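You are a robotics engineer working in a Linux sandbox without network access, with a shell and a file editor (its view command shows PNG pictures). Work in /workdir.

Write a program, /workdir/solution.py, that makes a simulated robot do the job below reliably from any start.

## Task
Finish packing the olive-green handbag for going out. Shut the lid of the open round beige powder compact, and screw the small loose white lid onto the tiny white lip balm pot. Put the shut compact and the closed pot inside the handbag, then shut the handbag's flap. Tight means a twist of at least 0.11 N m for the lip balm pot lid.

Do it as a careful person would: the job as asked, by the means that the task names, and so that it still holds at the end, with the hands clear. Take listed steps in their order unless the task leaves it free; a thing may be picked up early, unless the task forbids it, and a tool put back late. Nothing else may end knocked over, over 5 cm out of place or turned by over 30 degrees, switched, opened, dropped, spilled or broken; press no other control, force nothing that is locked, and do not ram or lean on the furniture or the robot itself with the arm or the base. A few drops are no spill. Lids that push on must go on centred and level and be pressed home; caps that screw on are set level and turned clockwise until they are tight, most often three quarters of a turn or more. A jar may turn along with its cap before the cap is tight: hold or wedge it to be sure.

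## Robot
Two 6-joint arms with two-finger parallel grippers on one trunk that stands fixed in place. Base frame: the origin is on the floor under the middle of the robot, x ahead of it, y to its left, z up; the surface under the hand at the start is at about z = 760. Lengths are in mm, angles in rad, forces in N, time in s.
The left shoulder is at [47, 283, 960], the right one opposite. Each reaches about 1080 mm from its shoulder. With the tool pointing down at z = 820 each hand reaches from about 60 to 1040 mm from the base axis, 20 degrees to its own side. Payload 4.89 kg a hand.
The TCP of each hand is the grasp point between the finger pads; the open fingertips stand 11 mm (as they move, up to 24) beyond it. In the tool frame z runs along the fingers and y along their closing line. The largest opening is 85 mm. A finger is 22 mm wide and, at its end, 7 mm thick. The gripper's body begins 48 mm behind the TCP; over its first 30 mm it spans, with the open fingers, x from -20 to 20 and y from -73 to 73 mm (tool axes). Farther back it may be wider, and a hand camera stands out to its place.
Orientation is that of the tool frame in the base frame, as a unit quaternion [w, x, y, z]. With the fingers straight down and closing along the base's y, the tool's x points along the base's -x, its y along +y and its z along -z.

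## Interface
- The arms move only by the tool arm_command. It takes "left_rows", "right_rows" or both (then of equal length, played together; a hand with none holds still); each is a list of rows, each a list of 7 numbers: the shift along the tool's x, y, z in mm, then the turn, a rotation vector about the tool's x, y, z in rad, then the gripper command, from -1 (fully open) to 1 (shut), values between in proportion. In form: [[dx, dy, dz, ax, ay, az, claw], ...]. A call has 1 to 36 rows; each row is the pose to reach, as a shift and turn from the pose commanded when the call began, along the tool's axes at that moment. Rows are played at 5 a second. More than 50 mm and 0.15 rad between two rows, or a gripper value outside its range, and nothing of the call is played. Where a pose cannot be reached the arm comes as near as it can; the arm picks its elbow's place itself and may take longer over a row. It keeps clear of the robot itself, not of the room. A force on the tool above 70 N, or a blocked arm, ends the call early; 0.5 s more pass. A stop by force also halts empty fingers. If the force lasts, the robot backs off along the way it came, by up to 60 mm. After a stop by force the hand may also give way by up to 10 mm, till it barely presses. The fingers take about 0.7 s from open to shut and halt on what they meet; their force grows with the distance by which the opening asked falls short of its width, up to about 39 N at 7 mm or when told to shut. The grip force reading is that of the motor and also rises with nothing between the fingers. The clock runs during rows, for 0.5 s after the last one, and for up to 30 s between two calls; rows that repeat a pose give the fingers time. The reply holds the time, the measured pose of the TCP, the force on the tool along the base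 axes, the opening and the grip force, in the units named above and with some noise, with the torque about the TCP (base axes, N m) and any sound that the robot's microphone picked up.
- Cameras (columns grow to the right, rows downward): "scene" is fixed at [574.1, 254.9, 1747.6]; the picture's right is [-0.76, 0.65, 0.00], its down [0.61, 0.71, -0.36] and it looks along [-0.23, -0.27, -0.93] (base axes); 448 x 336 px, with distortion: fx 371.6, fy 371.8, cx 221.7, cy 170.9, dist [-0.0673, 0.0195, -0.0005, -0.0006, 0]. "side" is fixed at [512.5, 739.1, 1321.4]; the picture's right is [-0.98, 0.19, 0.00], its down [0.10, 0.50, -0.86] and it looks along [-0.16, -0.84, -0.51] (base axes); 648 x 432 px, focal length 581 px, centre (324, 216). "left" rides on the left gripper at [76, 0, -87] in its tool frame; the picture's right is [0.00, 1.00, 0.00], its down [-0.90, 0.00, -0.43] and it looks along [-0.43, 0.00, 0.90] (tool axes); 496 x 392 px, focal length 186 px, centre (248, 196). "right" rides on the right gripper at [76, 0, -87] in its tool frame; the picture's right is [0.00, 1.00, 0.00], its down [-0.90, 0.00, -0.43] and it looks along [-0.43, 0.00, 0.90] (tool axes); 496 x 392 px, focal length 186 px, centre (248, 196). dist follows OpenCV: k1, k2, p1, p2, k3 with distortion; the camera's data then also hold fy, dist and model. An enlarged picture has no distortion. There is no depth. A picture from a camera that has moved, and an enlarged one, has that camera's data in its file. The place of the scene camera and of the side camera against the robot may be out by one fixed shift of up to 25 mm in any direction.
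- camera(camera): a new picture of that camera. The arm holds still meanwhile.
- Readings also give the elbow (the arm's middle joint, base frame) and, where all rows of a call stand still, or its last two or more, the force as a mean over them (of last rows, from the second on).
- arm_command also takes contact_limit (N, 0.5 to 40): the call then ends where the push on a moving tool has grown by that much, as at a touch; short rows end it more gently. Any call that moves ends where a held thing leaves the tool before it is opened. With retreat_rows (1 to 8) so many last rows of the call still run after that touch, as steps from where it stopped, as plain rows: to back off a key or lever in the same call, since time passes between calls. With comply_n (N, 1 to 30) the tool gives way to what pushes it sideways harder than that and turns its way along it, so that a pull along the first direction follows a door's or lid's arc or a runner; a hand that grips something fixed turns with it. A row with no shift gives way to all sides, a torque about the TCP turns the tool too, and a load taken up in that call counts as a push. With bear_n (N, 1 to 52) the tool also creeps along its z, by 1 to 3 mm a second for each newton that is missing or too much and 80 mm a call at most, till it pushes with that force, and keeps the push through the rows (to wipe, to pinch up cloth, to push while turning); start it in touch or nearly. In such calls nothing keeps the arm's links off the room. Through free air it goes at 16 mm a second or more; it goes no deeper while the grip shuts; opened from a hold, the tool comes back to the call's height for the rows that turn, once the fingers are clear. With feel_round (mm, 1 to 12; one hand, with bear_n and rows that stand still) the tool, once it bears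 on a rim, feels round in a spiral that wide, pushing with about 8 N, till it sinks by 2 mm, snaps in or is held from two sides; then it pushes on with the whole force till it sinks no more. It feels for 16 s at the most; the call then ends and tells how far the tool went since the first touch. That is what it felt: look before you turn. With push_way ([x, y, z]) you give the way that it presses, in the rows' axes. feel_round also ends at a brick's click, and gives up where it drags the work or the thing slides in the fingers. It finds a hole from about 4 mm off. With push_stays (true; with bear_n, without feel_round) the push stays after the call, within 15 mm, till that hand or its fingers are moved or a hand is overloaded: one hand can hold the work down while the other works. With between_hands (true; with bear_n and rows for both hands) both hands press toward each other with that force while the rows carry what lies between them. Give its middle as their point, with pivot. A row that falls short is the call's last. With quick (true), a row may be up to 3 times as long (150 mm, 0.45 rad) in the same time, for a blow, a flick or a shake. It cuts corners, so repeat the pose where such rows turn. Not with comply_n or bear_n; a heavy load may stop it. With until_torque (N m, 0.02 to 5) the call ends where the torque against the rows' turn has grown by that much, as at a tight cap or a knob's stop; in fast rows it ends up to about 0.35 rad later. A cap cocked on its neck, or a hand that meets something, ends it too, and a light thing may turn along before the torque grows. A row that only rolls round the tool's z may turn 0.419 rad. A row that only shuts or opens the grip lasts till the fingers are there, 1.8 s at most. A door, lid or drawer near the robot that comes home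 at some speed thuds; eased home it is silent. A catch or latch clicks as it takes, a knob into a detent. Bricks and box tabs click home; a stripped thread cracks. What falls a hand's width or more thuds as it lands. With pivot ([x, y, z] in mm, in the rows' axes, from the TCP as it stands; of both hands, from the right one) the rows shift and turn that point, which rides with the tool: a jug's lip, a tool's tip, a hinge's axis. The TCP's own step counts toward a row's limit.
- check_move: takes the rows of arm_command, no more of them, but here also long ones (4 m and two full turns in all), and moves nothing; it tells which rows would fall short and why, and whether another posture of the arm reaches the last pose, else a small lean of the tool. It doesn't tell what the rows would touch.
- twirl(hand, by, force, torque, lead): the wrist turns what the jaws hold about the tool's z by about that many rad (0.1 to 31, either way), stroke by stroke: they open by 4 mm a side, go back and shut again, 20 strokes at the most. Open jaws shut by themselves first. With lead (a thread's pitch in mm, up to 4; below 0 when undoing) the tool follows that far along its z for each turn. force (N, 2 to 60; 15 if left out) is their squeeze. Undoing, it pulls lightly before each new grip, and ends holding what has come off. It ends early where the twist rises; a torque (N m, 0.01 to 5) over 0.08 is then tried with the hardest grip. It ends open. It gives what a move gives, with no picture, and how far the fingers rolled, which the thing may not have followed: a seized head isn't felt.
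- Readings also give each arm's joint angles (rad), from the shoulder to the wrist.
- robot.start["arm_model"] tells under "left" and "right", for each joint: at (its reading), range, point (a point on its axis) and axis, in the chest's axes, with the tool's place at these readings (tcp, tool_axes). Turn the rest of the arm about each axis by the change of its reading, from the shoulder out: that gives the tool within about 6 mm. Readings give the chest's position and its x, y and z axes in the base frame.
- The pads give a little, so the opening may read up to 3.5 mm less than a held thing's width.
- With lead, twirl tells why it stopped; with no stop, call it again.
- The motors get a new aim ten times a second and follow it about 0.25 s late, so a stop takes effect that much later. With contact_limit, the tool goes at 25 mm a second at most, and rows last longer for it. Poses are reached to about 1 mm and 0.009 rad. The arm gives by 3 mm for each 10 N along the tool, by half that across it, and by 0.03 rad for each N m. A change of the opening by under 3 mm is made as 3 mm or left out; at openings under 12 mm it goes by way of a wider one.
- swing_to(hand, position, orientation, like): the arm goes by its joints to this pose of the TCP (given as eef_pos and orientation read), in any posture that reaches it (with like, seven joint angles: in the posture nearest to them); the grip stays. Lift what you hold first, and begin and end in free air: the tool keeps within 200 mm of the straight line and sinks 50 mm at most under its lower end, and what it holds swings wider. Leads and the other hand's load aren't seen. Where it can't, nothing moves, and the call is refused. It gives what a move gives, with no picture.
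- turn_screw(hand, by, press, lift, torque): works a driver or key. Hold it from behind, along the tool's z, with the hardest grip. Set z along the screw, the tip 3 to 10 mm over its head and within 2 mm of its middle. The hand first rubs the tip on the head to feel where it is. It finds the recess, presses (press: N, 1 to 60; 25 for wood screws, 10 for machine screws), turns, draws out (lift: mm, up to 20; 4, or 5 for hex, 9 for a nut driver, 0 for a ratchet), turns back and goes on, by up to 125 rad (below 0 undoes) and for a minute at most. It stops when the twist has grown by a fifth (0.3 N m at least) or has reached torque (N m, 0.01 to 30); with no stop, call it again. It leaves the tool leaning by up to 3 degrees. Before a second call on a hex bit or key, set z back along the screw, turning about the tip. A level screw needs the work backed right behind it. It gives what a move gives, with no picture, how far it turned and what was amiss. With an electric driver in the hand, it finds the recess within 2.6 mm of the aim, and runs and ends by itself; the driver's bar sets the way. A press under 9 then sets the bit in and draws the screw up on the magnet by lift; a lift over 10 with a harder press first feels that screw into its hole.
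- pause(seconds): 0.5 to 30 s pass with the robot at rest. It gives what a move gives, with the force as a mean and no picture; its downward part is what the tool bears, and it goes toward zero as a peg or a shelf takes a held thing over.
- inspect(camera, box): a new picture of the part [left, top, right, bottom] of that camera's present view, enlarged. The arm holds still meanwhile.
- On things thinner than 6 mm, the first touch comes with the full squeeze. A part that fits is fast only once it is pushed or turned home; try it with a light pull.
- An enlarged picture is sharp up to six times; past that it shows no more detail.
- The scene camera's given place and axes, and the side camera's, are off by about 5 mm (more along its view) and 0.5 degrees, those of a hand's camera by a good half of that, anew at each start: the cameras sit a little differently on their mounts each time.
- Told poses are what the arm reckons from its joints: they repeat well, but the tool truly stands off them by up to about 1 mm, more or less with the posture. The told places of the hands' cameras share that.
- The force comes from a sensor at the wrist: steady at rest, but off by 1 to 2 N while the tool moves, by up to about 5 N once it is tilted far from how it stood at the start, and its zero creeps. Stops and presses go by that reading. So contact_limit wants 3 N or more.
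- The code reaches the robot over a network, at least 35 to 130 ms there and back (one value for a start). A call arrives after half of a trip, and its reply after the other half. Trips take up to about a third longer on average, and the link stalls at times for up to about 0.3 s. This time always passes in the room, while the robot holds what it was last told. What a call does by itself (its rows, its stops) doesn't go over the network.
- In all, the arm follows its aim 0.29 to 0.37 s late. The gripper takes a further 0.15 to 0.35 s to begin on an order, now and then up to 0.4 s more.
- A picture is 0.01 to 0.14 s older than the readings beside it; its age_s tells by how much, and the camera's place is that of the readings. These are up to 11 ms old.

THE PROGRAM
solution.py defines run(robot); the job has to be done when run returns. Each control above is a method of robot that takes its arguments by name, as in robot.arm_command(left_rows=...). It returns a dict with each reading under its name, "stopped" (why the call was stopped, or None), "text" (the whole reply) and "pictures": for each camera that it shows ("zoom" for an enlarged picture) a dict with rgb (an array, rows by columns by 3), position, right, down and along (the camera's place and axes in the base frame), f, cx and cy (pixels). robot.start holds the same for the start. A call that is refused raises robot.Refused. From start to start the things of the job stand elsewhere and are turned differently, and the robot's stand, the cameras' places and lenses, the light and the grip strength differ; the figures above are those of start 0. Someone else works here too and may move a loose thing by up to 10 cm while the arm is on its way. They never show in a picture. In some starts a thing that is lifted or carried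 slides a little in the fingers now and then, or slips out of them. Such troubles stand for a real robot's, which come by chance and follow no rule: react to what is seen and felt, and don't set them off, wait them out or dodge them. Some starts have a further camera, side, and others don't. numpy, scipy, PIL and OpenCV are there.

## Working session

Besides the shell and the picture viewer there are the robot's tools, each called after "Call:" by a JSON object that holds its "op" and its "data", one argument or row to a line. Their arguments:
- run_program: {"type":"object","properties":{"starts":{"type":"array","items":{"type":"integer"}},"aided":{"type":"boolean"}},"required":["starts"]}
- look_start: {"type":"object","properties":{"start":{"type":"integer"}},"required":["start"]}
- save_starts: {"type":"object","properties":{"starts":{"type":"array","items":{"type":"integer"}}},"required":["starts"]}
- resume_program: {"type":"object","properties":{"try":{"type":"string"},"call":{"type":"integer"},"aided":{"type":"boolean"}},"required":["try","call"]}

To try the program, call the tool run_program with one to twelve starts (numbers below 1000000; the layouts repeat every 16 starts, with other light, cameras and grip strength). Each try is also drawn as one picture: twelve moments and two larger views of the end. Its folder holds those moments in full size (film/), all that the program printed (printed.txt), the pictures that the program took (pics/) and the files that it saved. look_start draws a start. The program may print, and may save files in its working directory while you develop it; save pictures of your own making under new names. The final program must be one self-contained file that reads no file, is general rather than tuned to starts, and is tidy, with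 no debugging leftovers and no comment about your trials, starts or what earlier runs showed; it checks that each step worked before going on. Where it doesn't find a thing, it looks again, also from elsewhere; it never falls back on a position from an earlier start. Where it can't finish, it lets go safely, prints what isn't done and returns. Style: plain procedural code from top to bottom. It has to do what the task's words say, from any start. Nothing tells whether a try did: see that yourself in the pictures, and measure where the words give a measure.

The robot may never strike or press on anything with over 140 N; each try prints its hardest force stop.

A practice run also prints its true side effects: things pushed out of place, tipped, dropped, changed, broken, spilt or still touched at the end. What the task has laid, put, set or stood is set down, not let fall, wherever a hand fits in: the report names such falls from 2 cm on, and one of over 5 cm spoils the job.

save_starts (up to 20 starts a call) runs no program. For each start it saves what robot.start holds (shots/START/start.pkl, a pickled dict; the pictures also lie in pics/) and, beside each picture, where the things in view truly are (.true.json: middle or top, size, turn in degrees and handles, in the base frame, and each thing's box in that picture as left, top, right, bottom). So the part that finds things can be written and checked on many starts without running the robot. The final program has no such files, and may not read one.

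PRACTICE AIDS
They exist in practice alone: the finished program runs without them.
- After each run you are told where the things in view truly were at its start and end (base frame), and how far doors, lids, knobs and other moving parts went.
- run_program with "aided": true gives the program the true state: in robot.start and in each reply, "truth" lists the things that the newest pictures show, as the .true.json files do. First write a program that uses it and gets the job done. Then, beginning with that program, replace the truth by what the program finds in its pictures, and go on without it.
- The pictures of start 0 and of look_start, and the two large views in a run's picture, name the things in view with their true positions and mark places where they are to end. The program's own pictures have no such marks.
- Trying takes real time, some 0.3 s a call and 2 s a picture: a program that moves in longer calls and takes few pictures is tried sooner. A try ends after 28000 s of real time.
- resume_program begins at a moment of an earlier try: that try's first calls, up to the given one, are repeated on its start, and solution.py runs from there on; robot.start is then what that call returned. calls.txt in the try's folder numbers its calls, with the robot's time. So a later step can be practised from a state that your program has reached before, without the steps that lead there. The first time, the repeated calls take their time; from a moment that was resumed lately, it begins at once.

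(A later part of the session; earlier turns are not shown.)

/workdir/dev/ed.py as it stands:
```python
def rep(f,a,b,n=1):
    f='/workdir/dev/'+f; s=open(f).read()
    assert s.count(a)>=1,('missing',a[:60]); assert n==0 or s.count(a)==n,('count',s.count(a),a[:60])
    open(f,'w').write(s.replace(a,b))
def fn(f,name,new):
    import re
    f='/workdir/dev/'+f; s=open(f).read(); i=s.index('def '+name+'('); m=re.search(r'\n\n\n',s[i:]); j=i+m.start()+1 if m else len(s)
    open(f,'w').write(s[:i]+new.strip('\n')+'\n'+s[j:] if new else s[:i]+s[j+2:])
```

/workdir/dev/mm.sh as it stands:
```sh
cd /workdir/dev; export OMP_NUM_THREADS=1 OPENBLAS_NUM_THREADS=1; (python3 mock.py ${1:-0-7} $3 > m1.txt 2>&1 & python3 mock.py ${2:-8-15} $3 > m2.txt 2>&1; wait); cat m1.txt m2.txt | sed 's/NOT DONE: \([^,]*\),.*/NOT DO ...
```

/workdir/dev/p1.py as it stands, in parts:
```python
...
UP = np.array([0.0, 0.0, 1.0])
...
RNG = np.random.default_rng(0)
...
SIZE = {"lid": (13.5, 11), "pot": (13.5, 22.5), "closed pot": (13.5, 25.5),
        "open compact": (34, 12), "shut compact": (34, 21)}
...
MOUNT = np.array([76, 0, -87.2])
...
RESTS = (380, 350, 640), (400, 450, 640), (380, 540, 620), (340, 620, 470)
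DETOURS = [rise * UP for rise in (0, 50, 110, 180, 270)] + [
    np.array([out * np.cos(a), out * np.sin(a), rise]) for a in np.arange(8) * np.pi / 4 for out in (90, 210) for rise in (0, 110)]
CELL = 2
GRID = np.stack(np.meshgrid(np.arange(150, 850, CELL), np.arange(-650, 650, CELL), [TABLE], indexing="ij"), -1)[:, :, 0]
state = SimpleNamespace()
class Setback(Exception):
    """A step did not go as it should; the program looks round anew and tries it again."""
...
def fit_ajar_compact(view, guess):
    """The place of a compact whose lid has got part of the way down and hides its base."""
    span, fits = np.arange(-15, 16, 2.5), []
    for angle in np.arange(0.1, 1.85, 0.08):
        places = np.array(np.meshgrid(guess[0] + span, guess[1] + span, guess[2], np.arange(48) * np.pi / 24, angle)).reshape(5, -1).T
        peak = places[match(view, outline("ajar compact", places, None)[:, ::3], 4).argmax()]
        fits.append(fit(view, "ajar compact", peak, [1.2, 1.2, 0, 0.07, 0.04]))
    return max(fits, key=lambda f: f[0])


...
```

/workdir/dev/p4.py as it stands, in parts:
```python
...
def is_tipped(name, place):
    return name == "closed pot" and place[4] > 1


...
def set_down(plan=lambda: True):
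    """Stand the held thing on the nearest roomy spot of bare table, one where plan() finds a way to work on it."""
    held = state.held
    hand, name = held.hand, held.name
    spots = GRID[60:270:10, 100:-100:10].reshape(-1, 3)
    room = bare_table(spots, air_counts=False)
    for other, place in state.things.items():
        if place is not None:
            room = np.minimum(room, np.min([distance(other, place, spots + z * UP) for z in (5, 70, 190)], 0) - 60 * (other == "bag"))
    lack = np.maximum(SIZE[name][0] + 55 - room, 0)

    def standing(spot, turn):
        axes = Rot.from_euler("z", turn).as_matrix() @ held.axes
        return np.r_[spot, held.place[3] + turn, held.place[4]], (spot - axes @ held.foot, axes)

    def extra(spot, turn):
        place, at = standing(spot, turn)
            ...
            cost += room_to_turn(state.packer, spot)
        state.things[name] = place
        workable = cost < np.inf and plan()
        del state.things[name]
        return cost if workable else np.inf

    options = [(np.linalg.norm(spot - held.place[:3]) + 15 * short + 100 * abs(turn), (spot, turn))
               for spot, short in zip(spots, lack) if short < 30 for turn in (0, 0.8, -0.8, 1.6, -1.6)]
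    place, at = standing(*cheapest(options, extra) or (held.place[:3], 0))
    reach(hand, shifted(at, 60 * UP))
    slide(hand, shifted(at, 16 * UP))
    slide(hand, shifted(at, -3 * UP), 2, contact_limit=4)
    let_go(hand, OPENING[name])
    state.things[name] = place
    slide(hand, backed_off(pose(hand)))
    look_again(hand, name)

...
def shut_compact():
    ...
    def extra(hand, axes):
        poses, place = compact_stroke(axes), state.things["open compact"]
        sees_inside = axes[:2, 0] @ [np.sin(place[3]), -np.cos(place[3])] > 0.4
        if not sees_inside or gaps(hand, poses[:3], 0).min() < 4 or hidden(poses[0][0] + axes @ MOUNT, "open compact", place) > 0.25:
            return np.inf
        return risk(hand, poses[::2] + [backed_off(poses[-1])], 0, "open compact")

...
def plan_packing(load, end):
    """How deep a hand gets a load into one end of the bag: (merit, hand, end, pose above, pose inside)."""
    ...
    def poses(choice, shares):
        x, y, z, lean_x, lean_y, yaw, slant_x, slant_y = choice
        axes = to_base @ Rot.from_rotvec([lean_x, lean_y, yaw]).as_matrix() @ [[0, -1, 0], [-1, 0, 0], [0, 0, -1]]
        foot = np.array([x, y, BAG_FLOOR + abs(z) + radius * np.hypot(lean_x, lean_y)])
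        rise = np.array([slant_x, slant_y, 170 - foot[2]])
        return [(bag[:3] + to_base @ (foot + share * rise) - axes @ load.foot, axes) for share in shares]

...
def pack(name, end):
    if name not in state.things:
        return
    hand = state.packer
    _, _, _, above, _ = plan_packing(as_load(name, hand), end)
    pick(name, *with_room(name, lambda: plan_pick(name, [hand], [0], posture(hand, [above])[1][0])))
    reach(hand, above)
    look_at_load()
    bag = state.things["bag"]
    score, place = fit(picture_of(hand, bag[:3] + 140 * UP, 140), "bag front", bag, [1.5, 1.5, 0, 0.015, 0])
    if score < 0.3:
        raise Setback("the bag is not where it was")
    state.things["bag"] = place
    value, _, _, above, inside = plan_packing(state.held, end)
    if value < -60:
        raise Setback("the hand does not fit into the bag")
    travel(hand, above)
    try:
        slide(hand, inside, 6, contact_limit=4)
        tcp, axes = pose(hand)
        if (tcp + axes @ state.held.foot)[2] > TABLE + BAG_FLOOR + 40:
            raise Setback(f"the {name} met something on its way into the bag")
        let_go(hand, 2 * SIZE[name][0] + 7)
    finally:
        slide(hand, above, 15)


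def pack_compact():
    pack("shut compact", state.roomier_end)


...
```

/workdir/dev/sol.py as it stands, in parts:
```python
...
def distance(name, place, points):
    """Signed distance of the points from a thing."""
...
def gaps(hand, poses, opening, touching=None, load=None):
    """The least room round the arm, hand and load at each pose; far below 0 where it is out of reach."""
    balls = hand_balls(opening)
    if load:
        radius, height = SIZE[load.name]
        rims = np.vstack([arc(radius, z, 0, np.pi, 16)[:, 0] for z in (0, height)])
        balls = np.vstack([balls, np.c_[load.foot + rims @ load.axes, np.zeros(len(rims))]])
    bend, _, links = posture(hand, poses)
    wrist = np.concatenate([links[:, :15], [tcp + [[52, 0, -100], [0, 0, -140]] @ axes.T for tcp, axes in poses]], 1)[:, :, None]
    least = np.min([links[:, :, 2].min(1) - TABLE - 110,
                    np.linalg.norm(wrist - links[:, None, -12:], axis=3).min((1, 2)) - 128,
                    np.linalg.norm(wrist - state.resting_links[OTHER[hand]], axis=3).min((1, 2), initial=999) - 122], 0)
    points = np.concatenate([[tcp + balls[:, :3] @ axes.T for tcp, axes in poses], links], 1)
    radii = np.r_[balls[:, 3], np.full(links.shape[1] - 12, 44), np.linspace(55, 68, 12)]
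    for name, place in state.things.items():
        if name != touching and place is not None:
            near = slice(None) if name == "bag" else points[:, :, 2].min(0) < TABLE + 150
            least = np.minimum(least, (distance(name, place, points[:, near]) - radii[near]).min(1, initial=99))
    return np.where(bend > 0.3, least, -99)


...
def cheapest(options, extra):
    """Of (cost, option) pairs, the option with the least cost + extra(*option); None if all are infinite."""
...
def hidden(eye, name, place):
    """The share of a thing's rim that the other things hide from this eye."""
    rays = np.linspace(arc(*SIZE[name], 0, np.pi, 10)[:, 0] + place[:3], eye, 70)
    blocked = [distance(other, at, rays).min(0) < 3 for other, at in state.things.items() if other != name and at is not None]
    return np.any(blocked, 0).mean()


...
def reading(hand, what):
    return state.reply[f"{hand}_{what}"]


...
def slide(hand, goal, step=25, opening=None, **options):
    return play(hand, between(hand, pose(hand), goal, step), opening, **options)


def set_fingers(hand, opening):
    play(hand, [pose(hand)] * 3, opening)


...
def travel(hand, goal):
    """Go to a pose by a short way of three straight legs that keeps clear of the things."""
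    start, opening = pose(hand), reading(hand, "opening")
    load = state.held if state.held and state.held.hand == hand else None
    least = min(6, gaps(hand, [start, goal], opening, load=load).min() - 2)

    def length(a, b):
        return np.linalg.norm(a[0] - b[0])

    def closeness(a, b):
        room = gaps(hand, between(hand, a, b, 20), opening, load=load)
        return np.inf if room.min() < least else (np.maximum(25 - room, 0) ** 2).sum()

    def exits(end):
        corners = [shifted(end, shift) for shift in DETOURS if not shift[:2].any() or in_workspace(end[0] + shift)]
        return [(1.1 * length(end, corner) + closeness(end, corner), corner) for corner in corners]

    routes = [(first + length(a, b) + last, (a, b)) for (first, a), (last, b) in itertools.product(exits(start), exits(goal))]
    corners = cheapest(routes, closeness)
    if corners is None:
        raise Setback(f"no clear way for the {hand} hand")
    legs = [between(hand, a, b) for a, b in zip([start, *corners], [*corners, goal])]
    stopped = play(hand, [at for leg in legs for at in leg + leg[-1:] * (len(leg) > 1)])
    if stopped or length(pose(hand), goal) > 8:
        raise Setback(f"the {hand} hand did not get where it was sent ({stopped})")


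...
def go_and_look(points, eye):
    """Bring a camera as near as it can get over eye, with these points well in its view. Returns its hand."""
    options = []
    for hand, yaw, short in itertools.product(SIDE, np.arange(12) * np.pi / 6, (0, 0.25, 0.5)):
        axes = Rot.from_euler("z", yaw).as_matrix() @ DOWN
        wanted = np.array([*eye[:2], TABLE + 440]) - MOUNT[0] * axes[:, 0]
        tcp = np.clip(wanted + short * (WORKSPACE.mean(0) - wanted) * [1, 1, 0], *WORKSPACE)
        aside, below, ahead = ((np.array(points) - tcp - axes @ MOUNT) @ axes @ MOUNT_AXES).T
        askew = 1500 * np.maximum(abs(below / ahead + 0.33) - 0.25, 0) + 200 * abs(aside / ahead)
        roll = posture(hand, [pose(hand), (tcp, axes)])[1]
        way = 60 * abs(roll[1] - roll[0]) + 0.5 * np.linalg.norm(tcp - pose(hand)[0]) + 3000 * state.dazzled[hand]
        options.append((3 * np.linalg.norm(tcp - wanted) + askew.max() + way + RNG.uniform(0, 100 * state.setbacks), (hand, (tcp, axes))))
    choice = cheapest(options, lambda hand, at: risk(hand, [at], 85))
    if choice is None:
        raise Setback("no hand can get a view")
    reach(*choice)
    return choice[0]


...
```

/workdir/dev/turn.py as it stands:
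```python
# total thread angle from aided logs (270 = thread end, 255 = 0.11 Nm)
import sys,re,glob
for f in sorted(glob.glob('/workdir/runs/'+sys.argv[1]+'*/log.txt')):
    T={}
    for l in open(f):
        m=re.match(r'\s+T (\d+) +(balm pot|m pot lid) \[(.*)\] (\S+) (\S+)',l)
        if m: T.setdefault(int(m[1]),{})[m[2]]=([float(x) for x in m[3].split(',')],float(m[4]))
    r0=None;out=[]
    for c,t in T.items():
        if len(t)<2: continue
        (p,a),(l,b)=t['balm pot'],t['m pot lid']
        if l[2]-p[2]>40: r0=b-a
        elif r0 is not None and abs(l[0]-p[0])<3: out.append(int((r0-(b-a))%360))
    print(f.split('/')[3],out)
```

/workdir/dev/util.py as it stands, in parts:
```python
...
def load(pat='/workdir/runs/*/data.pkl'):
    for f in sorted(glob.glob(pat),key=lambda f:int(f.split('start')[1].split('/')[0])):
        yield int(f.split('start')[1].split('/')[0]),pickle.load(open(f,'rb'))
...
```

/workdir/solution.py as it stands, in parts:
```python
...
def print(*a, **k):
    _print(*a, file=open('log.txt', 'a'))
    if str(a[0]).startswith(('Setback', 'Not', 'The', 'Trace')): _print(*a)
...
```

Call:
{"op": "run_program", "data": {
  "starts": [160,161,162,163,164,165,166,167,169,170,171,174],
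  "aided": true
}}

```text
start 160: the program ran to its end; ended at 281 s after 114 calls; force stops 0; side effects: none; picture: runs/044_start160/film.png
truly, at the start (base frame, mm): beige compact lid middle [436.0, -206.0, 804.0], turned to 100.1 degrees (shut 0.0, open 120.0); lip balm pot middle [312.0, -124.0, 771.0], turned 81.0 degrees; olive handbag top [573.0, 171.0, 766.0], turned -162.0 degrees; powder compact middle [407.0, -174.0, 766.0], turned -138.0 degrees; olive handbag flap middle [605.0, 74.0, 951.0], turned to 150.0 degrees (shut 0.0, open 150.0); olive handbag middle [573.0, 171.0, 830.0], turned -162.0 degrees
truly, at the end (base frame, mm): beige compact lid middle [542.0, 165.0, 783.0], turned to -0.0 degrees (shut 0.0, open 120.0); lip balm pot middle [609.0, 194.0, 777.0], turned 10.0 degrees; olive handbag top [573.0, 171.0, 766.0], turned -162.0 degrees; powder compact middle [542.0, 165.0, 772.0], turned -104.0 degrees; olive handbag flap middle [566.0, 192.0, 888.0], turned to -0.0 degrees (shut 0.0, open 150.0)
truly, parts that move: beige compact lid turns from 0 (shut) to 120 (open) degrees: 100.1 at the start, -0 to 100.1 on the way, -0 at the end; olive handbag flap turns from 0 (shut) to 150 (open) degrees: 150 at the start, -0 to 150 on the way, -0 at the end; nude eyeshadow palette lid turns from 0 (shut) to 120 (open) degrees: -0 at the start, -0 to -0 on the way, -0 at the end; pink compact lid turns from 0 (shut) to 120 (open) degrees: -0 at the start, -0 to -0 on the way, -0 at the end; binder clip lever turns from 0 (shut) to 41 (open) degrees: -0 at the start, -0 to -0 on the way, -0 at the end; rose eyeshadow palette lid turns from 0 (shut) to 120 (open) degrees: -0 at the start, -0 to -0 on the way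, -0 at the end; kitchen scale tare button slides from 0 (shut) to 2 (open) mm: -0 at the start, -0 to -0 on the way, -0 at the end
Setback: the fingers did not get the shut compact
The handbag is packed and shut.

start 161: the program ran to its end; ended at 269 s after 111 calls; force stops 0; side effects: none; picture: runs/044_start161/film.png
truly, at the start (base frame, mm): beige compact lid middle [404.0, -445.0, 804.0], turned to 100.1 degrees (shut 0.0, open 120.0); lip balm pot middle [350.0, -224.0, 771.0], turned -94.0 degrees; olive handbag top [490.0, 107.0, 766.0], turned 145.0 degrees; powder compact middle [403.0, -401.0, 766.0], turned -178.0 degrees; olive handbag flap middle [432.0, 23.0, 951.0], turned to 150.0 degrees (shut 0.0, open 150.0); makeup brush middle [570.0, -490.0, 776.0], turned 94.0 degrees; makeup brush middle [635.0, -490.0, 776.0], turned 87.0 degrees
truly, at the end (base frame, mm): beige compact lid middle [462.0, 124.0, 783.0], turned to -0.0 degrees (shut 0.0, open 120.0); lip balm pot middle [533.0, 102.0, 777.0], turned -172.0 degrees; olive handbag top [490.0, 107.0, 766.0], turned 145.0 degrees; powder compact middle [462.0, 124.0, 772.0], turned 172.0 degrees; olive handbag flap middle [502.0, 125.0, 888.0], turned to -0.0 degrees (shut 0.0, open 150.0)
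truly, parts that move: beige compact lid turns from 0 (shut) to 120 (open) degrees: 100.1 at the start, -0 to 100.1 on the way, -0 at the end; olive handbag flap turns from 0 (shut) to 150 (open) degrees: 150 at the start, -0 to 150 on the way, -0 at the end; pink compact lid turns from 0 (shut) to 120 (open) degrees: -0 at the start, -0 to -0 on the way, -0 at the end; nude eyeshadow palette lid turns from 0 (shut) to 120 (open) degrees: -0 at the start, -0 to -0 on the way, -0 at the end; rose eyeshadow palette lid turns from 0 (shut) to 120 (open) degrees: -0 at the start, -0 to -0 on the way, -0 at the end; binder clip lever turns from 0 (shut) to 41 (open) degrees: -0 at the start, -0 to -0 on the way, -0 at the end; kitchen scale tare button slides from 0 (shut) to 2 (open) mm: -0 at the start, -0 to -0 on the way, -0 at the end
The handbag is packed and shut.

start 162: the program ran to its end; ended at 296 s after 123 calls; force stops 0; side effects: none; picture: runs/044_start162/film.png
truly, at the start (base frame, mm): beige compact lid middle [443.0, -60.0, 804.0], turned to 100.1 degrees (shut 0.0, open 120.0); lip balm pot middle [457.0, -308.0, 771.0], turned 14.0 degrees; olive handbag top [556.0, 161.0, 766.0], turned 126.0 degrees; powder compact middle [413.0, -92.0, 766.0], turned -43.0 degrees; olive handbag flap middle [473.0, 101.0, 951.0], turned to 150.0 degrees (shut 0.0, open 150.0); olive handbag middle [556.0, 161.0, 830.0], turned 126.0 degrees
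truly, at the end (base frame, mm): beige compact lid middle [578.0, 132.0, 783.0], turned to -0.0 degrees (shut 0.0, open 120.0); lip balm pot middle [538.0, 193.0, 777.0], turned -53.0 degrees; olive handbag top [556.0, 161.0, 766.0], turned 126.0 degrees; powder compact middle [578.0, 132.0, 772.0], turned -12.0 degrees; olive handbag flap middle [574.0, 174.0, 888.0], turned to -0.0 degrees (shut 0.0, open 150.0)
truly, parts that move: beige compact lid turns from 0 (shut) to 120 (open) degrees: 100.1 at the start, -0 to 100.2 on the way, -0 at the end; olive handbag flap turns from 0 (shut) to 150 (open) degrees: 150 at the start, -0 to 150 on the way, -0 at the end; nude eyeshadow palette lid turns from 0 (shut) to 120 (open) degrees: -0 at the start, -0 to -0 on the way, -0 at the end; binder clip lever turns from 0 (shut) to 41 (open) degrees: -0 at the start, -0 to -0 on the way, -0 at the end; rose eyeshadow palette lid turns from 0 (shut) to 120 (open) degrees: -0 at the start, -0 to -0 on the way, -0 at the end; pink compact lid turns from 0 (shut) to 120 (open) degrees: -0 at the start, -0 to -0 on the way, -0 at the end; kitchen scale tare button slides from 0 (shut) to 2 (open) mm: -0 at the start, -0 to -0 on the way, -0 at the end
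The handbag is packed and shut.

start 163: the program ran to its end; ended at 240 s after 105 calls; force stops 0; side effects: none; picture: runs/044_start163/film.png
truly, at the start (base frame, mm): beige compact lid middle [558.0, -12.0, 804.0], turned to 100.1 degrees (shut 0.0, open 120.0); lip balm pot middle [366.0, -104.0, 771.0], turned -2.0 degrees; olive handbag top [441.0, 173.0, 766.0], turned -97.0 degrees; powder compact middle [596.0, 10.0, 766.0], turned 120.0 degrees; olive handbag flap middle [542.0, 160.0, 951.0], turned to 150.0 degrees (shut 0.0, open 150.0); nude eyeshadow palette lid middle [610.0, -190.0, 771.0], turned to -0.0 degrees (shut 0.0, open 120.0); nude eyeshadow palette middle [610.0, -190.0, 764.0], turned -98.0 degrees; highlighter box middle [590.0, -80.0, 764.0], turned -48.0 degrees; olive handbag middle [441.0, 173.0, 830.0], turned -97.0 degrees; binder clip lever middle [674.0, -81.0, 768.0], turned to -0.0 degrees (shut 0.0, open 41.0); thin bangle middle [645.0, -295.0, 762.0], turned 120.0 degrees; binder clip middle [675.0, -83.0, 764.0], turned -170.0 degrees; rose eyeshadow palette lid middle [735.0, -185.0, 771.0], turned to -0.0 degrees (shut 0.0, open 120.0); rose eyeshadow palette middle [735.0, -185.0, 764.0], turned -86.0 degrees; lipstick cap middle [785.0, -301.0, 814.0], turned -90.0 degrees
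truly, at the end (base frame, mm): beige compact lid middle [441.0, 211.0, 783.0], turned to -0.0 degrees (shut 0.0, open 120.0); lip balm pot middle [428.0, 143.0, 777.0], turned -80.0 degrees; olive handbag top [441.0, 173.0, 766.0], turned -98.0 degrees; powder compact middle [441.0, 211.0, 772.0], turned 145.0 degrees; olive handbag flap middle [419.0, 176.0, 888.0], turned to -0.0 degrees (shut 0.0, open 150.0)
truly, parts that move: beige compact lid turns from 0 (shut) to 120 (open) degrees: 100.1 at the start, -0 to 100.2 on the way, -0 at the end; olive handbag flap turns from 0 (shut) to 150 (open) degrees: 150 at the start, -0 to 150 on the way, -0 at the end; nude eyeshadow palette lid turns from 0 (shut) to 120 (open) degrees: -0 at the start, -0 to -0 on the way, -0 at the end; binder clip lever turns from 0 (shut) to 41 (open) degrees: -0 at the start, -0 to -0 on the way, -0 at the end; rose eyeshadow palette lid turns from 0 (shut) to 120 (open) degrees: -0 at the start, -0 to -0 on the way, -0 at the end; kitchen scale tare button slides from 0 (shut) to 2 (open) mm: -0 at the start, -0 to -0 on the way, -0 at the end
The handbag is packed and shut.

start 164: the program ran to its end; ended at 233 s after 95 calls; force stops 0; side effects: none; picture: runs/044_start164/film.png
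truly, at the start (base frame, mm): beige compact lid middle [479.0, -153.0, 804.0], turned to 100.1 degrees (shut 0.0, open 120.0); lip balm pot middle [428.0, -88.0, 771.0], turned -3.0 degrees; olive handbag top [569.0, 96.0, 766.0], turned 51.0 degrees; powder compact middle [467.0, -195.0, 766.0], turned -15.0 degrees; olive handbag flap middle [490.0, 161.0, 951.0], turned to 150.0 degrees (shut 0.0, open 150.0); olive handbag middle [569.0, 96.0, 830.0], turned 51.0 degrees; index card middle [565.0, 340.0, 760.0], turned -180.0 degrees; desk fan vanes middle [879.0, 480.0, 1025.0], turned to -0.0 degrees (shut 0.0, open 180.0); index card middle [700.0, 340.0, 760.0], turned -180.0 degrees; hand cream pot lid middle [745.0, 0.0, 796.0], turned -90.0 degrees; ink pad middle [805.0, 210.0, 768.0], turned -90.0 degrees; nude eyeshadow palette lid middle [610.0, -190.0, 771.0], turned to -0.0 degrees (shut 0.0, open 120.0); makeup brush middle [520.0, -440.0, 776.0], turned 94.0 degrees
truly, at the end (base frame, mm): beige compact lid middle [548.0, 65.0, 783.0], turned to -0.0 degrees (shut 0.0, open 120.0); lip balm pot middle [602.0, 114.0, 777.0], turned -109.0 degrees; olive handbag top [569.0, 96.0, 766.0], turned 51.0 degrees; powder compact middle [548.0, 65.0, 772.0], turned 27.0 degrees; olive handbag flap middle [586.0, 82.0, 888.0], turned to -0.0 degrees (shut 0.0, open 150.0)
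truly, parts that move: beige compact lid turns from 0 (shut) to 120 (open) degrees: 100.1 at the start, -0 to 100.1 on the way, -0 at the end; olive handbag flap turns from 0 (shut) to 150 (open) degrees: 150 at the start, -0 to 150 on the way, -0 at the end; desk fan vanes turns from 0 (shut) to 180 (open) degrees: -0 at the start, -0 to -0 on the way, -0 at the end; nude eyeshadow palette lid turns from 0 (shut) to 120 (open) degrees: -0 at the start, -0 to -0 on the way, -0 at the end; binder clip lever turns from 0 (shut) to 41 (open) degrees: -0 at the start, -0 to -0 on the way, -0 at the end; rose eyeshadow palette lid turns from 0 (shut) to 120 (open) degrees: -0 at the start, -0 to -0 on the way, -0 at the end; kitchen scale tare button slides from 0 (shut) to 2 (open) mm: -0 at the start, -0 to -0 on the way, -0 at the end
The handbag is packed and shut.

start 165: the program ran to its end; ended at 291 s after 126 calls; force stops 0; side effects: none; picture: runs/044_start165/film.png
truly, at the start (base frame, mm): beige compact lid middle [528.0, -153.0, 804.0], turned to 100.1 degrees (shut 0.0, open 120.0); lip balm pot middle [324.0, -108.0, 771.0], turned -91.0 degrees; olive handbag top [593.0, 214.0, 766.0], turned -155.0 degrees; powder compact middle [489.0, -173.0, 766.0], turned -63.0 degrees; olive handbag flap middle [637.0, 121.0, 950.0], turned to 150.0 degrees (shut 0.0, open 150.0); olive handbag middle [593.0, 214.0, 830.0], turned -155.0 degrees
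truly, at the end (base frame, mm): beige compact lid middle [563.0, 205.0, 784.0], turned to -0.0 degrees (shut 0.0, open 120.0); lip balm pot middle [627.0, 233.0, 778.0], turned -168.0 degrees; olive handbag top [593.0, 214.0, 766.0], turned -155.0 degrees; powder compact middle [563.0, 206.0, 772.0], turned -44.0 degrees; olive handbag flap middle [583.0, 234.0, 889.0], turned to -0.0 degrees (shut 0.0, open 150.0)
truly, parts that move: beige compact lid turns from 0 (shut) to 120 (open) degrees: 100.1 at the start, -0 to 100.1 on the way, -0 at the end; olive handbag flap turns from 0 (shut) to 150 (open) degrees: 150 at the start, -0 to 150 on the way, -0 at the end; desk fan vanes turns from 0 (shut) to 180 (open) degrees: -0 at the start, -0 to -0 on the way, -0 at the end; nude eyeshadow palette lid turns from 0 (shut) to 120 (open) degrees: -0 at the start, -0 to -0 on the way, -0 at the end; binder clip lever turns from 0 (shut) to 41 (open) degrees: -0 at the start, -0 to -0 on the way, -0 at the end; rose eyeshadow palette lid turns from 0 (shut) to 120 (open) degrees: -0 at the start, -0 to -0 on the way, -0 at the end; pink compact lid turns from 0 (shut) to 120 (open) degrees: -0 at the start, -0 to -0 on the way, -0 at the end; kitchen scale tare button slides from 0 (shut) to 2 (open) mm: -0 at the start, -0 to -0 on the way, -0 at the end
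Setback: the fingers did not get the shut compact
The handbag is packed and shut.

start 166: the program ran to its end; ended at 263 s after 111 calls; force stops 0; side effects: none; picture: runs/044_start166/film.png
truly, at the start (base frame, mm): beige compact lid middle [284.0, -269.0, 804.0], turned to 100.1 degrees (shut 0.0, open 120.0); lip balm pot middle [528.0, -270.0, 771.0], turned -161.0 degrees; olive handbag top [564.0, 156.0, 766.0], turned 81.0 degrees; powder compact middle [310.0, -234.0, 766.0], turned 143.0 degrees; olive handbag flap middle [463.0, 172.0, 951.0], turned to 150.0 degrees (shut 0.0, open 150.0)
truly, at the end (base frame, mm): beige compact lid middle [562.0, 118.0, 783.0], turned to -0.0 degrees (shut 0.0, open 120.0); lip balm pot middle [561.0, 189.0, 777.0], turned 112.0 degrees; powder compact middle [562.0, 118.0, 772.0], turned 158.0 degrees; olive handbag flap middle [586.0, 153.0, 888.0], turned to -0.0 degrees (shut 0.0, open 150.0)
truly, parts that move: beige compact lid turns from 0 (shut) to 120 (open) degrees: 100.1 at the start, -0 to 100.2 on the way, -0 at the end; olive handbag flap turns from 0 (shut) to 150 (open) degrees: 150 at the start, -0 to 150 on the way, -0 at the end; nude eyeshadow palette lid turns from 0 (shut) to 120 (open) degrees: -0 at the start, -0 to -0 on the way, -0 at the end; binder clip lever turns from 0 (shut) to 41 (open) degrees: -0 at the start, -0 to -0 on the way, -0 at the end; pink compact lid turns from 0 (shut) to 120 (open) degrees: -0 at the start, -0 to -0 on the way, -0 at the end; rose eyeshadow palette lid turns from 0 (shut) to 120 (open) degrees: -0 at the start, -0 to -0 on the way, -0 at the end; kitchen scale tare button slides from 0 (shut) to 2 (open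) mm: -0 at the start, -0 to -0 on the way, -0 at the end
The handbag is packed and shut.

start 167: the program ran to its end; ended at 230 s after 95 calls; force stops 0; side effects: none; picture: runs/044_start167/film.png
truly, at the start (base frame, mm): beige compact lid middle [504.0, -79.0, 804.0], turned to 100.1 degrees (shut 0.0, open 120.0); lip balm pot middle [295.0, -69.0, 771.0], turned 98.0 degrees; olive handbag top [372.0, 334.0, 766.0], turned 32.0 degrees; powder compact middle [525.0, -41.0, 766.0], turned 151.0 degrees; olive handbag flap middle [318.0, 421.0, 951.0], turned to 150.0 degrees (shut 0.0, open 150.0); olive handbag middle [372.0, 334.0, 830.0], turned 32.0 degrees; kitchen scale tare button middle [574.0, 505.0, 779.0], slid to -0.0 (shut 0.0, open 2.0); index card middle [615.0, 390.0, 760.0], turned -180.0 degrees
truly, at the end (base frame, mm): beige compact lid middle [348.0, 315.0, 783.0], turned to -0.0 degrees (shut 0.0, open 120.0); lip balm pot middle [403.0, 348.0, 777.0], turned 4.0 degrees; olive handbag top [372.0, 335.0, 766.0], turned 31.0 degrees; powder compact middle [348.0, 315.0, 772.0], turned -176.0 degrees; olive handbag flap middle [384.0, 316.0, 888.0], turned to -0.0 degrees (shut 0.0, open 150.0)
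truly, parts that move: beige compact lid turns from 0 (shut) to 120 (open) degrees: 100.1 at the start, -0 to 100.1 on the way, -0 at the end; olive handbag flap turns from 0 (shut) to 150 (open) degrees: 150 at the start, -0 to 150 on the way, -0 at the end; kitchen scale tare button slides from 0 (shut) to 2 (open) mm: -0 at the start, -0 to -0 on the way, -0 at the end; nude eyeshadow palette lid turns from 0 (shut) to 120 (open) degrees: -0 at the start, -0 to -0 on the way, -0 at the end; binder clip lever turns from 0 (shut) to 41 (open) degrees: -0 at the start, -0 to -0 on the way, -0 at the end; rose eyeshadow palette lid turns from 0 (shut) to 120 (open) degrees: -0 at the start, -0 to -0 on the way, -0 at the end
The handbag is packed and shut.

start 169: the program ran to its end; ended at 241 s after 95 calls; force stops 0; side effects: none; picture: runs/044_start169/film.png
truly, at the start (base frame, mm): beige compact lid middle [519.0, -161.0, 804.0], turned to 100.1 degrees (shut 0.0, open 120.0); lip balm pot middle [378.0, -286.0, 771.0], turned 177.0 degrees; olive handbag top [600.0, 92.0, 766.0], turned -46.0 degrees; powder compact middle [504.0, -202.0, 766.0], turned -20.0 degrees; olive handbag flap middle [674.0, 163.0, 951.0], turned to 150.0 degrees (shut 0.0, open 150.0); olive handbag middle [600.0, 92.0, 830.0], turned -46.0 degrees; makeup brush middle [570.0, -440.0, 776.0], turned 94.0 degrees; nude eyeshadow palette lid middle [660.0, -190.0, 771.0], turned to -0.0 degrees (shut 0.0, open 120.0); makeup brush middle [635.0, -440.0, 776.0], turned 87.0 degrees; nude eyeshadow palette middle [660.0, -190.0, 764.0], turned -98.0 degrees; thin bangle middle [695.0, -295.0, 762.0], turned 120.0 degrees
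truly, at the end (base frame, mm): beige compact lid middle [575.0, 111.0, 783.0], turned to -0.0 degrees (shut 0.0, open 120.0); lip balm pot middle [611.0, 52.0, 777.0], turned 108.0 degrees; olive handbag top [600.0, 92.0, 766.0], turned -46.0 degrees; powder compact middle [575.0, 111.0, 772.0], turned 2.0 degrees; olive handbag flap middle [584.0, 77.0, 888.0], turned to -0.0 degrees (shut 0.0, open 150.0)
truly, parts that move: beige compact lid turns from 0 (shut) to 120 (open) degrees: 100.1 at the start, -0 to 100.1 on the way, -0 at the end; olive handbag flap turns from 0 (shut) to 150 (open) degrees: 150 at the start, -0 to 150 on the way, -0 at the end; nude eyeshadow palette lid turns from 0 (shut) to 120 (open) degrees: -0 at the start, -0 to -0 on the way, -0 at the end; binder clip lever turns from 0 (shut) to 41 (open) degrees: -0 at the start, -0 to -0 on the way, -0 at the end; rose eyeshadow palette lid turns from 0 (shut) to 120 (open) degrees: -0 at the start, -0 to -0 on the way, -0 at the end; pink compact lid turns from 0 (shut) to 120 (open) degrees: -0 at the start, -0 to -0 on the way, -0 at the end; desk fan vanes turns from 0 (shut) to 180 (open) degrees: -0 at the start, -0 to -0 on the way, -0 at the end
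The handbag is packed and shut.

start 170: the program ran to its end; ended at 226 s after 94 calls; force stops 0; side effects: none; picture: runs/044_start170/film.png
truly, at the start (base frame, mm): beige compact lid middle [357.0, -255.0, 804.0], turned to 100.1 degrees (shut 0.0, open 120.0); lip balm pot middle [423.0, -124.0, 771.0], turned 71.0 degrees; olive handbag top [405.0, 50.0, 766.0], turned 33.0 degrees; powder compact middle [362.0, -298.0, 766.0], turned 7.0 degrees; olive handbag flap middle [349.0, 135.0, 951.0], turned to 150.0 degrees (shut 0.0, open 150.0); olive handbag middle [405.0, 50.0, 830.0], turned 33.0 degrees
truly, at the end (base frame, mm): beige compact lid middle [382.0, 29.0, 783.0], turned to -0.0 degrees (shut 0.0, open 120.0); lip balm pot middle [439.0, 64.0, 777.0], turned -31.0 degrees; olive handbag top [405.0, 50.0, 766.0], turned 33.0 degrees; powder compact middle [382.0, 29.0, 772.0], turned 51.0 degrees; olive handbag flap middle [417.0, 32.0, 888.0], turned to -0.0 degrees (shut 0.0, open 150.0)
truly, parts that move: beige compact lid turns from 0 (shut) to 120 (open) degrees: 100.1 at the start, -0 to 100.1 on the way, -0 at the end; olive handbag flap turns from 0 (shut) to 150 (open) degrees: 150 at the start, -0 to 150 on the way, -0 at the end; nude eyeshadow palette lid turns from 0 (shut) to 120 (open) degrees: -0 at the start, -0 to -0 on the way, -0 at the end; binder clip lever turns from 0 (shut) to 41 (open) degrees: -0 at the start, -0 to -0 on the way, -0 at the end; rose eyeshadow palette lid turns from 0 (shut) to 120 (open) degrees: -0 at the start, -0 to -0 on the way, -0 at the end; pink compact lid turns from 0 (shut) to 120 (open) degrees: -0 at the start, -0 to -0 on the way, -0 at the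 end; kitchen scale tare button slides from 0 (shut) to 2 (open) mm: -0 at the start, -0 to -0 on the way, -0 at the end
The handbag is packed and shut.

start 171: the program ran to its end; ended at 303 s after 125 calls; force stops 0; side effects: none; picture: runs/044_start171/film.png
truly, at the start (base frame, mm): beige compact lid middle [325.0, -12.0, 804.0], turned to 100.1 degrees (shut 0.0, open 120.0); lip balm pot middle [313.0, -242.0, 771.0], turned 12.0 degrees; olive handbag top [526.0, 161.0, 766.0], turned 81.0 degrees; powder compact middle [338.0, 30.0, 766.0], turned 162.0 degrees; olive handbag flap middle [425.0, 177.0, 951.0], turned to 150.0 degrees (shut 0.0, open 150.0); desk fan vanes middle [879.0, 480.0, 1025.0], turned to -0.0 degrees (shut 0.0, open 180.0); olive handbag middle [526.0, 161.0, 830.0], turned 81.0 degrees; index card middle [565.0, 340.0, 760.0], turned -180.0 degrees; index card middle [700.0, 340.0, 760.0], turned -180.0 degrees; nude eyeshadow palette lid middle [610.0, -190.0, 771.0], turned to -0.0 degrees (shut 0.0, open 120.0); kitchen scale tare button middle [524.0, 455.0, 779.0], slid to -0.0 (shut 0.0, open 2.0); nude eyeshadow palette middle [610.0, -190.0, 764.0], turned -98.0 degrees; rubber stamp middle [800.0, 345.0, 799.0], turned -90.0 degrees; highlighter box middle [590.0, -80.0, 764.0], turned -48.0 degrees; kitchen scale middle [610.0, 510.0, 769.0], turned -90.0 degrees; ink pad middle [805.0, 210.0, 768.0], turned -90.0 degrees
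truly, at the end (base frame, mm): beige compact lid middle [520.0, 128.0, 783.0], turned to -0.0 degrees (shut 0.0, open 120.0); lip balm pot middle [533.0, 193.0, 777.0], turned -85.0 degrees; olive handbag top [526.0, 161.0, 766.0], turned 81.0 degrees; powder compact middle [520.0, 128.0, 772.0], turned 175.0 degrees; olive handbag flap middle [548.0, 158.0, 888.0], turned to -0.0 degrees (shut 0.0, open 150.0)
truly, parts that move: beige compact lid turns from 0 (shut) to 120 (open) degrees: 100.1 at the start, -0 to 100.2 on the way, -0 at the end; olive handbag flap turns from 0 (shut) to 150 (open) degrees: 150 at the start, -0 to 150 on the way, -0 at the end; desk fan vanes turns from 0 (shut) to 180 (open) degrees: -0 at the start, -0 to -0 on the way, -0 at the end; nude eyeshadow palette lid turns from 0 (shut) to 120 (open) degrees: -0 at the start, -0 to -0 on the way, -0 at the end; kitchen scale tare button slides from 0 (shut) to 2 (open) mm: -0 at the start, -0 to -0 on the way, -0 at the end; binder clip lever turns from 0 (shut) to 41 (open) degrees: -0 at the start, -0 to -0 on the way, -0 at the end; rose eyeshadow palette lid turns from 0 (shut) to 120 (open) degrees: -0 at the start, -0 to -0 on the way, -0 at the end; pink compact lid turns from 0 (shut) to 120 (open) degrees: -0 at the start, -0 to -0 on the way, -0 at the end
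Setback: the closed pot slipped out of the fingers
The handbag is packed and shut.

start 174: the program ran to its end; ended at 294 s after 123 calls; force stops 0; side effects: none; picture: runs/044_start174/film.png
truly, at the start (base frame, mm): beige compact lid middle [494.0, 37.0, 804.0], turned to 100.1 degrees (shut 0.0, open 120.0); lip balm pot middle [489.0, -256.0, 771.0], turned 156.0 degrees; olive handbag top [568.0, 116.0, 766.0], turned 176.0 degrees; powder compact middle [503.0, -6.0, 766.0], turned 12.0 degrees; olive handbag flap middle [560.0, 14.0, 951.0], turned to 150.0 degrees (shut 0.0, open 150.0)
truly, at the end (base frame, mm): beige compact lid middle [538.0, 123.0, 783.0], turned to -0.0 degrees (shut 0.0, open 120.0); lip balm pot middle [614.0, 137.0, 777.0], turned 78.0 degrees; olive handbag top [568.0, 116.0, 766.0], turned 176.0 degrees; powder compact middle [538.0, 123.0, 772.0], turned 51.0 degrees; olive handbag flap middle [570.0, 138.0, 888.0], turned to -0.0 degrees (shut 0.0, open 150.0)
truly, parts that move: beige compact lid turns from 0 (shut) to 120 (open) degrees: 100.1 at the start, -0 to 100.3 on the way, -0 at the end; olive handbag flap turns from 0 (shut) to 150 (open) degrees: 150 at the start, -0 to 150 on the way, -0 at the end; nude eyeshadow palette lid turns from 0 (shut) to 120 (open) degrees: -0 at the start, -0 to -0 on the way, -0 at the end; binder clip lever turns from 0 (shut) to 41 (open) degrees: -0 at the start, -0 to -0 on the way, -0 at the end; rose eyeshadow palette lid turns from 0 (shut) to 120 (open) degrees: -0 at the start, -0 to -0 on the way, -0 at the end; pink compact lid turns from 0 (shut) to 120 (open) degrees: -0 at the start, -0 to -0 on the way, -0 at the end
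The handbag is packed and shut.
```

```bash
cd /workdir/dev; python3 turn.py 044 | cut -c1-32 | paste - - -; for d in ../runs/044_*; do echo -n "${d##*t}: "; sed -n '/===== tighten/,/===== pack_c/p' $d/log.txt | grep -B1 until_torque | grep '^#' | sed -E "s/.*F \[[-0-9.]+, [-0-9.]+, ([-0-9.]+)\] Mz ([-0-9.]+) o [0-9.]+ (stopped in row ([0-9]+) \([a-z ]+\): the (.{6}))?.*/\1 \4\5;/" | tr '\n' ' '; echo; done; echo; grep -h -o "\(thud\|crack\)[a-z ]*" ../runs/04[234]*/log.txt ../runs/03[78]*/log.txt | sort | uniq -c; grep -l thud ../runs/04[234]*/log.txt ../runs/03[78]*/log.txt
```

```text
044_start160 [248, 248, 269, 269	044_start161 [247, 247, 270, 270	044_start162 [248, 248, 271, 271
044_start163 [248, 248, 264, 264	044_start164 [247, 247, 270, 270	044_start165 [248, 248, 270, 270
044_start166 [248, 248, 270, 270	044_start167 [248, 248, 270, 270	044_start169 [249, 249, 271, 271
044_start170 [247, 247, 267, 267	044_start171 [249, 249, 270, 270	044_start174 [247, 247, 270, 270
160: 46.9 ; 38.0 ; 54.2 ; 3.7 24torque; 
161: 47.2 ; 46.5 ; 46.8 ; 2.9 10torque; 
162: 47.3 ; 47.4 ; 3.9 25torque; 
163: 47.2 ; 4.1 28torque; 
164: 47.6 ; 47.0 ; 4.9 30torque; 
165: 46.2 ; 45.4 ; 47.7 ; 4.3 27torque; 
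166: 47.3 ; 41.9 ; 48.7 ; 6.1 29torque; 
167: 47.3 ; 46.2 ; 3.6 25torque; 
169: 47.8 ; 47.3 ; 4.7 22torque; 
170: 46.3 ; 44.9 ; 47.3 ; 2.9 21torque; 
171: 47.2 ; 31.5 ; 46.6 ; 43.6 ; 46.5 ; 6.0 10torque; 
174: 47.8 ; 47.5 ; 4.2 31torque; 

      3 thud
../runs/042_start81/log.txt
../runs/043_start91/log.txt
../runs/038_start99/log.txt
```

```bash
cd /workdir/dev; python3 - <<'E'
from ed import *
rep('p4.py','''    value, _, _, above, inside = plan_packing(state.held, end)''','''    load = state.held
    value, _, _, above, inside = plan_packing(load, end)''')
rep('p4.py','if (tcp + axes @ state.held.foot)[2] >','if (tcp + axes @ load.foot)[2] >')
rep('p4.py','''    finally:
        slide(hand, above, 15)
''','''    finally:
        slide(hand, above, 15)
    set_fingers(hand, 0)
    if reading(hand, "opening") > 5:
        state.held = load
        raise Setback(f"the {name} did not stay in the bag")
''')
rep('p1.py','''DETOURS = [rise * UP for rise in (0, 50, 110, 180, 270)] + [
    np.array([out * np.cos(a), out * np.sin(a), rise]) for a in np.arange(8) * np.pi / 4 for out in (90, 210) for rise in (0, 110)]''','''DETOURS = [rise * UP for rise in (0, 50, 110, 180, 270)] + [
    np.array([out * np.cos(a), out * np.sin(a), rise])
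    for a in np.arange(8) * np.pi / 4 for out in (90, 210) for rise in (0, 110)]''')
rep('p3.py','''        options.append((3 * np.linalg.norm(tcp - wanted) + askew.max() + way + RNG.uniform(0, 100 * state.setbacks), (hand, (tcp, axes))))''','''        cost = 3 * np.linalg.norm(tcp - wanted) + askew.max() + way + RNG.uniform(0, 100 * state.setbacks)
        options.append((cost, (hand, (tcp, axes))))''')
rep('p2.py','''    wrist = np.concatenate([links[:, :15], [tcp + [[52, 0, -100], [0, 0, -140]] @ axes.T for tcp, axes in poses]], 1)[:, :, None]''','''    camera_and_flange = [tcp + [[52, 0, -100], [0, 0, -140]] @ axes.T for tcp, axes in poses]
    wrist = np.concatenate([links[:, :15], camera_and_flange], 1)[:, :, None]''')
rep('p4.py','''            room = np.minimum(room, np.min([distance(other, place, spots + z * UP) for z in (5, 70, 190)], 0) - 60 * (other == "bag"))''','''            apart = np.min([distance(other, place, spots + z * UP) for z in (5, 70, 190)], 0)
            room = np.minimum(room, apart - 60 * (other == "bag"))''')
rep('p4.py','''    place, at = standing(*cheapest(options, extra) or (held.place[:3], 0))''','''    spot, turn = cheapest(options, extra) or (held.place[:3], 0)
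    place, at = standing(spot, turn)''')
rep('p4.py','''        if not sees_inside or gaps(hand, poses[:3], 0).min() < 4 or hidden(poses[0][0] + axes @ MOUNT, "open compact", place) > 0.25:''','''        in_view = sees_inside and hidden(poses[0][0] + axes @ MOUNT, "open compact", place) <= 0.25
        if not in_view or gaps(hand, poses[:3], 0).min() < 4:''')
E
./mk.sh final; awk 'length>128' sol.py; python3 -m pyflakes sol.py 2>&1 | head; python3 - <<'E'
import re,ast
s=open('/workdir/solution.py').read(); t=ast.parse(s)
names=[n.name for n in t.body if isinstance(n,(ast.FunctionDef,ast.ClassDef))]+[x.id for n in t.body if isinstance(n,ast.Assign) for x in n.targets if isinstance(x,ast.Name)]
print('unused:',[n for n in names if len(re.findall(r'\b'+n+r'\b',s))<2])
print(re.findall(r'.*(?:truth|open\(|pickle|debug|DEBUG|imwrite|print\().*',s))
E
sh mm.sh 0-7 8-15 q; echo mock done
```

```text
1167 sol.py
        places = np.array(np.meshgrid(guess[0] + span, guess[1] + span, guess[2], np.arange(48) * np.pi / 24, angle)).reshape(5, -1).T
    return [(a[0] + (b[0] - a[0]) * t, Rot.from_rotvec(swing * t).as_matrix() @ a[1] @ Rot.from_euler("z", twist * t).as_matrix())
            cv2.circle(bare, ((place[:2] - GRID[0, 0, :2]) / CELL).astype(int)[::-1].tolist(), int(SIZE[name][0] + 7) // CELL, 1, -1)
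    return {"rgb": picture["rgb"], "f": picture["f"], "centre": np.array([picture["cx"], picture["cy"]]) - 0.5, "eye": eye, "axes": axes}
        bare = calm & (np.linalg.norm(tint - np.median(tint[alike], 0), axis=2) < 0.045) & (light > np.median(light[alike]) - 0.7)
        misses_ends = is_tipped(name, place) and abs(axes[:2, 0] @ [np.cos(place[3]), np.sin(place[3])]) < 0.99 * abs(axes[2, 2])
python3.13: No module named pyflakes
unused: ['run']
['            print(f"Setback: {trouble}")', '        print(f"Setback: {trouble}")', '    print("Not done: " + ", ".join(words for _, words in steps) if steps else "The handbag is packed and shut.")']
mock done
```

```bash
cd /workdir/dev; python3 - <<'E'
from ed import *
rep('p1.py','''    span, fits = np.arange(-15, 16, 2.5), []''','''    span, yaws, fits = np.arange(-15, 16, 2.5), np.arange(48) * np.pi / 24, []''')
rep('p1.py','guess[2], np.arange(48) * np.pi / 24, angle))','guess[2], yaws, angle))')
rep('p2.py','''    return [(a[0] + (b[0] - a[0]) * t, Rot.from_rotvec''','''    return [(a[0] + (b[0] - a[0]) * t,
             Rot.from_rotvec''')
rep('p2.py','''            cv2.circle(bare, ((place[:2] - GRID[0, 0, :2]) / CELL).astype(int)[::-1].tolist(), int(SIZE[name][0] + 7) // CELL, 1, -1)''','''            cell = ((place[:2] - GRID[0, 0, :2]) / CELL).astype(int)[::-1].tolist()
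            cv2.circle(bare, cell, int(SIZE[name][0] + 7) // CELL, 1, -1)''')
rep('p3.py','''    return {"rgb": picture["rgb"], "f": picture["f"], "centre": np.array([picture["cx"], picture["cy"]]) - 0.5, "eye": eye, "axes": axes}''','''    centre = np.array([picture["cx"], picture["cy"]]) - 0.5
    return {"rgb": picture["rgb"], "f": picture["f"], "centre": centre, "eye": eye, "axes": axes}''')
rep('p3.py','''axis=2) < 0.045) & (light > np.median(light[alike]) - 0.7)''','''axis=2) < 0.045)
        bare &= light > np.median(light[alike]) - 0.7''')
rep('p4.py','''        misses_ends = is_tipped(name, place) and abs(axes[:2, 0] @ [np.cos(place[3]), np.sin(place[3])]) < 0.99 * abs(axes[2, 2])
        if misses_ends or hidden''','''        misses_ends = abs(axes[:2, 0] @ [np.cos(place[3]), np.sin(place[3])]) < 0.99 * abs(axes[2, 2])
        if (is_tipped(name, place) and misses_ends) or hidden''')
E
./mk.sh final; sh mm.sh 14-14 15-15; md5sum ../solution.py; sed -n '/^def press/,/^def plan_packing/p;/^def pack(/,/^def pack_compact/p' ../solution.py
```

```text
1171 sol.py
14 left t220 cpu18 open compact:r40>(370,-210,-3) lid:l20>(330,-110,-3) lid:l0>(489,-256,14) shut compact:l0>(599,111,25) closed pot:l0>(531,136,7)
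15 left t248 cpu19 open compact:l30>(630,-110,-3) pot:l50>(370,-290,-3) lid:r30>(530,-230,-3) lid:l0>(370,-290,14) shut compact:l0>(392,59,22) closed pot:l0>(331,75,8)
bb293c98bce01d1d94bec466d03e0cca  ../solution.py
def press(hand, force):
    """Lower the hand's aim bit by bit till it bears with this force, so that a hard push doesn't overshoot."""
    for _ in range(14):
        lacking = force - reading(hand, "contact_force")[2]
        if lacking < 0:
            break
        slide(hand, shifted(pose(hand), -min(0.7 + 0.12 * lacking, 3) * UP))


def tighten_lid():
    """Wedge the pot against the table with the fingertips on its lid, and turn till the wrist feels the twist."""
    hand, = with_room("closed pot", lambda: hand_to_turn("closed pot"))
    top = state.things["closed pot"][:3] + (SIZE["closed pot"][1] + tip(0)) * UP
    roll = min(wrist_roll(hand), 0.5)
    reach(hand, upright(hand, top + 45 * UP, roll), 0)
    top += look_again(hand, "closed pot")
    slide(hand, upright(hand, top + 10 * UP, roll))
    slide(hand, upright(hand, top + 3 * UP, roll))
    play(hand, [pose(hand)] * 4, bear_n=10)
    if abs(pose(hand)[0][2] - top[2]) > 3:
        raise lost("closed pot", "the fingertips did not meet the lid")
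    for twist in TWISTS:
        press(hand, 46)
        tight = "torque" in str(play(hand, turning(hand, 0.7, 0.03), until_torque=twist))
        if tight:
            break
    height = pose(hand)[0][2]
    slide(hand, shifted(pose(hand), 60 * UP))
    if not tight or abs(height - top[2]) > 1.8:
        raise lost("closed pot", "the lid did not come tight")
    look_again(hand, "closed pot")


def plan_packing(load, end):
def pack(name, end):
    if name not in state.things:
        return
    hand = state.packer
    _, _, _, above, _ = plan_packing(as_load(name, hand), end)
    pick(name, *with_room(name, lambda: plan_pick(name, [hand], [0], posture(hand, [above])[1][0])))
    reach(hand, above)
    look_at_load()
    bag = state.things["bag"]
    score, place = fit(picture_of(hand, bag[:3] + 140 * UP, 140), "bag front", bag, [1.5, 1.5, 0, 0.015, 0])
    if score < 0.3:
        raise Setback("the bag is not where it was")
    state.things["bag"] = place
    load = state.held
    value, _, _, above, inside = plan_packing(load, end)
    if value < -60:
        raise Setback("the hand does not fit into the bag")
    travel(hand, above)
    try:
        slide(hand, inside, 6, contact_limit=4)
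        tcp, axes = pose(hand)
        if (tcp + axes @ load.foot)[2] > TABLE + BAG_FLOOR + 40:
            raise Setback(f"the {name} met something on its way into the bag")
        let_go(hand, 2 * SIZE[name][0] + 7)
    finally:
        slide(hand, above, 15)
    set_fingers(hand, 0)
    if reading(hand, "opening") > 5:
        state.held = load
        raise Setback(f"the {name} did not stay in the bag")


def pack_compact():
```

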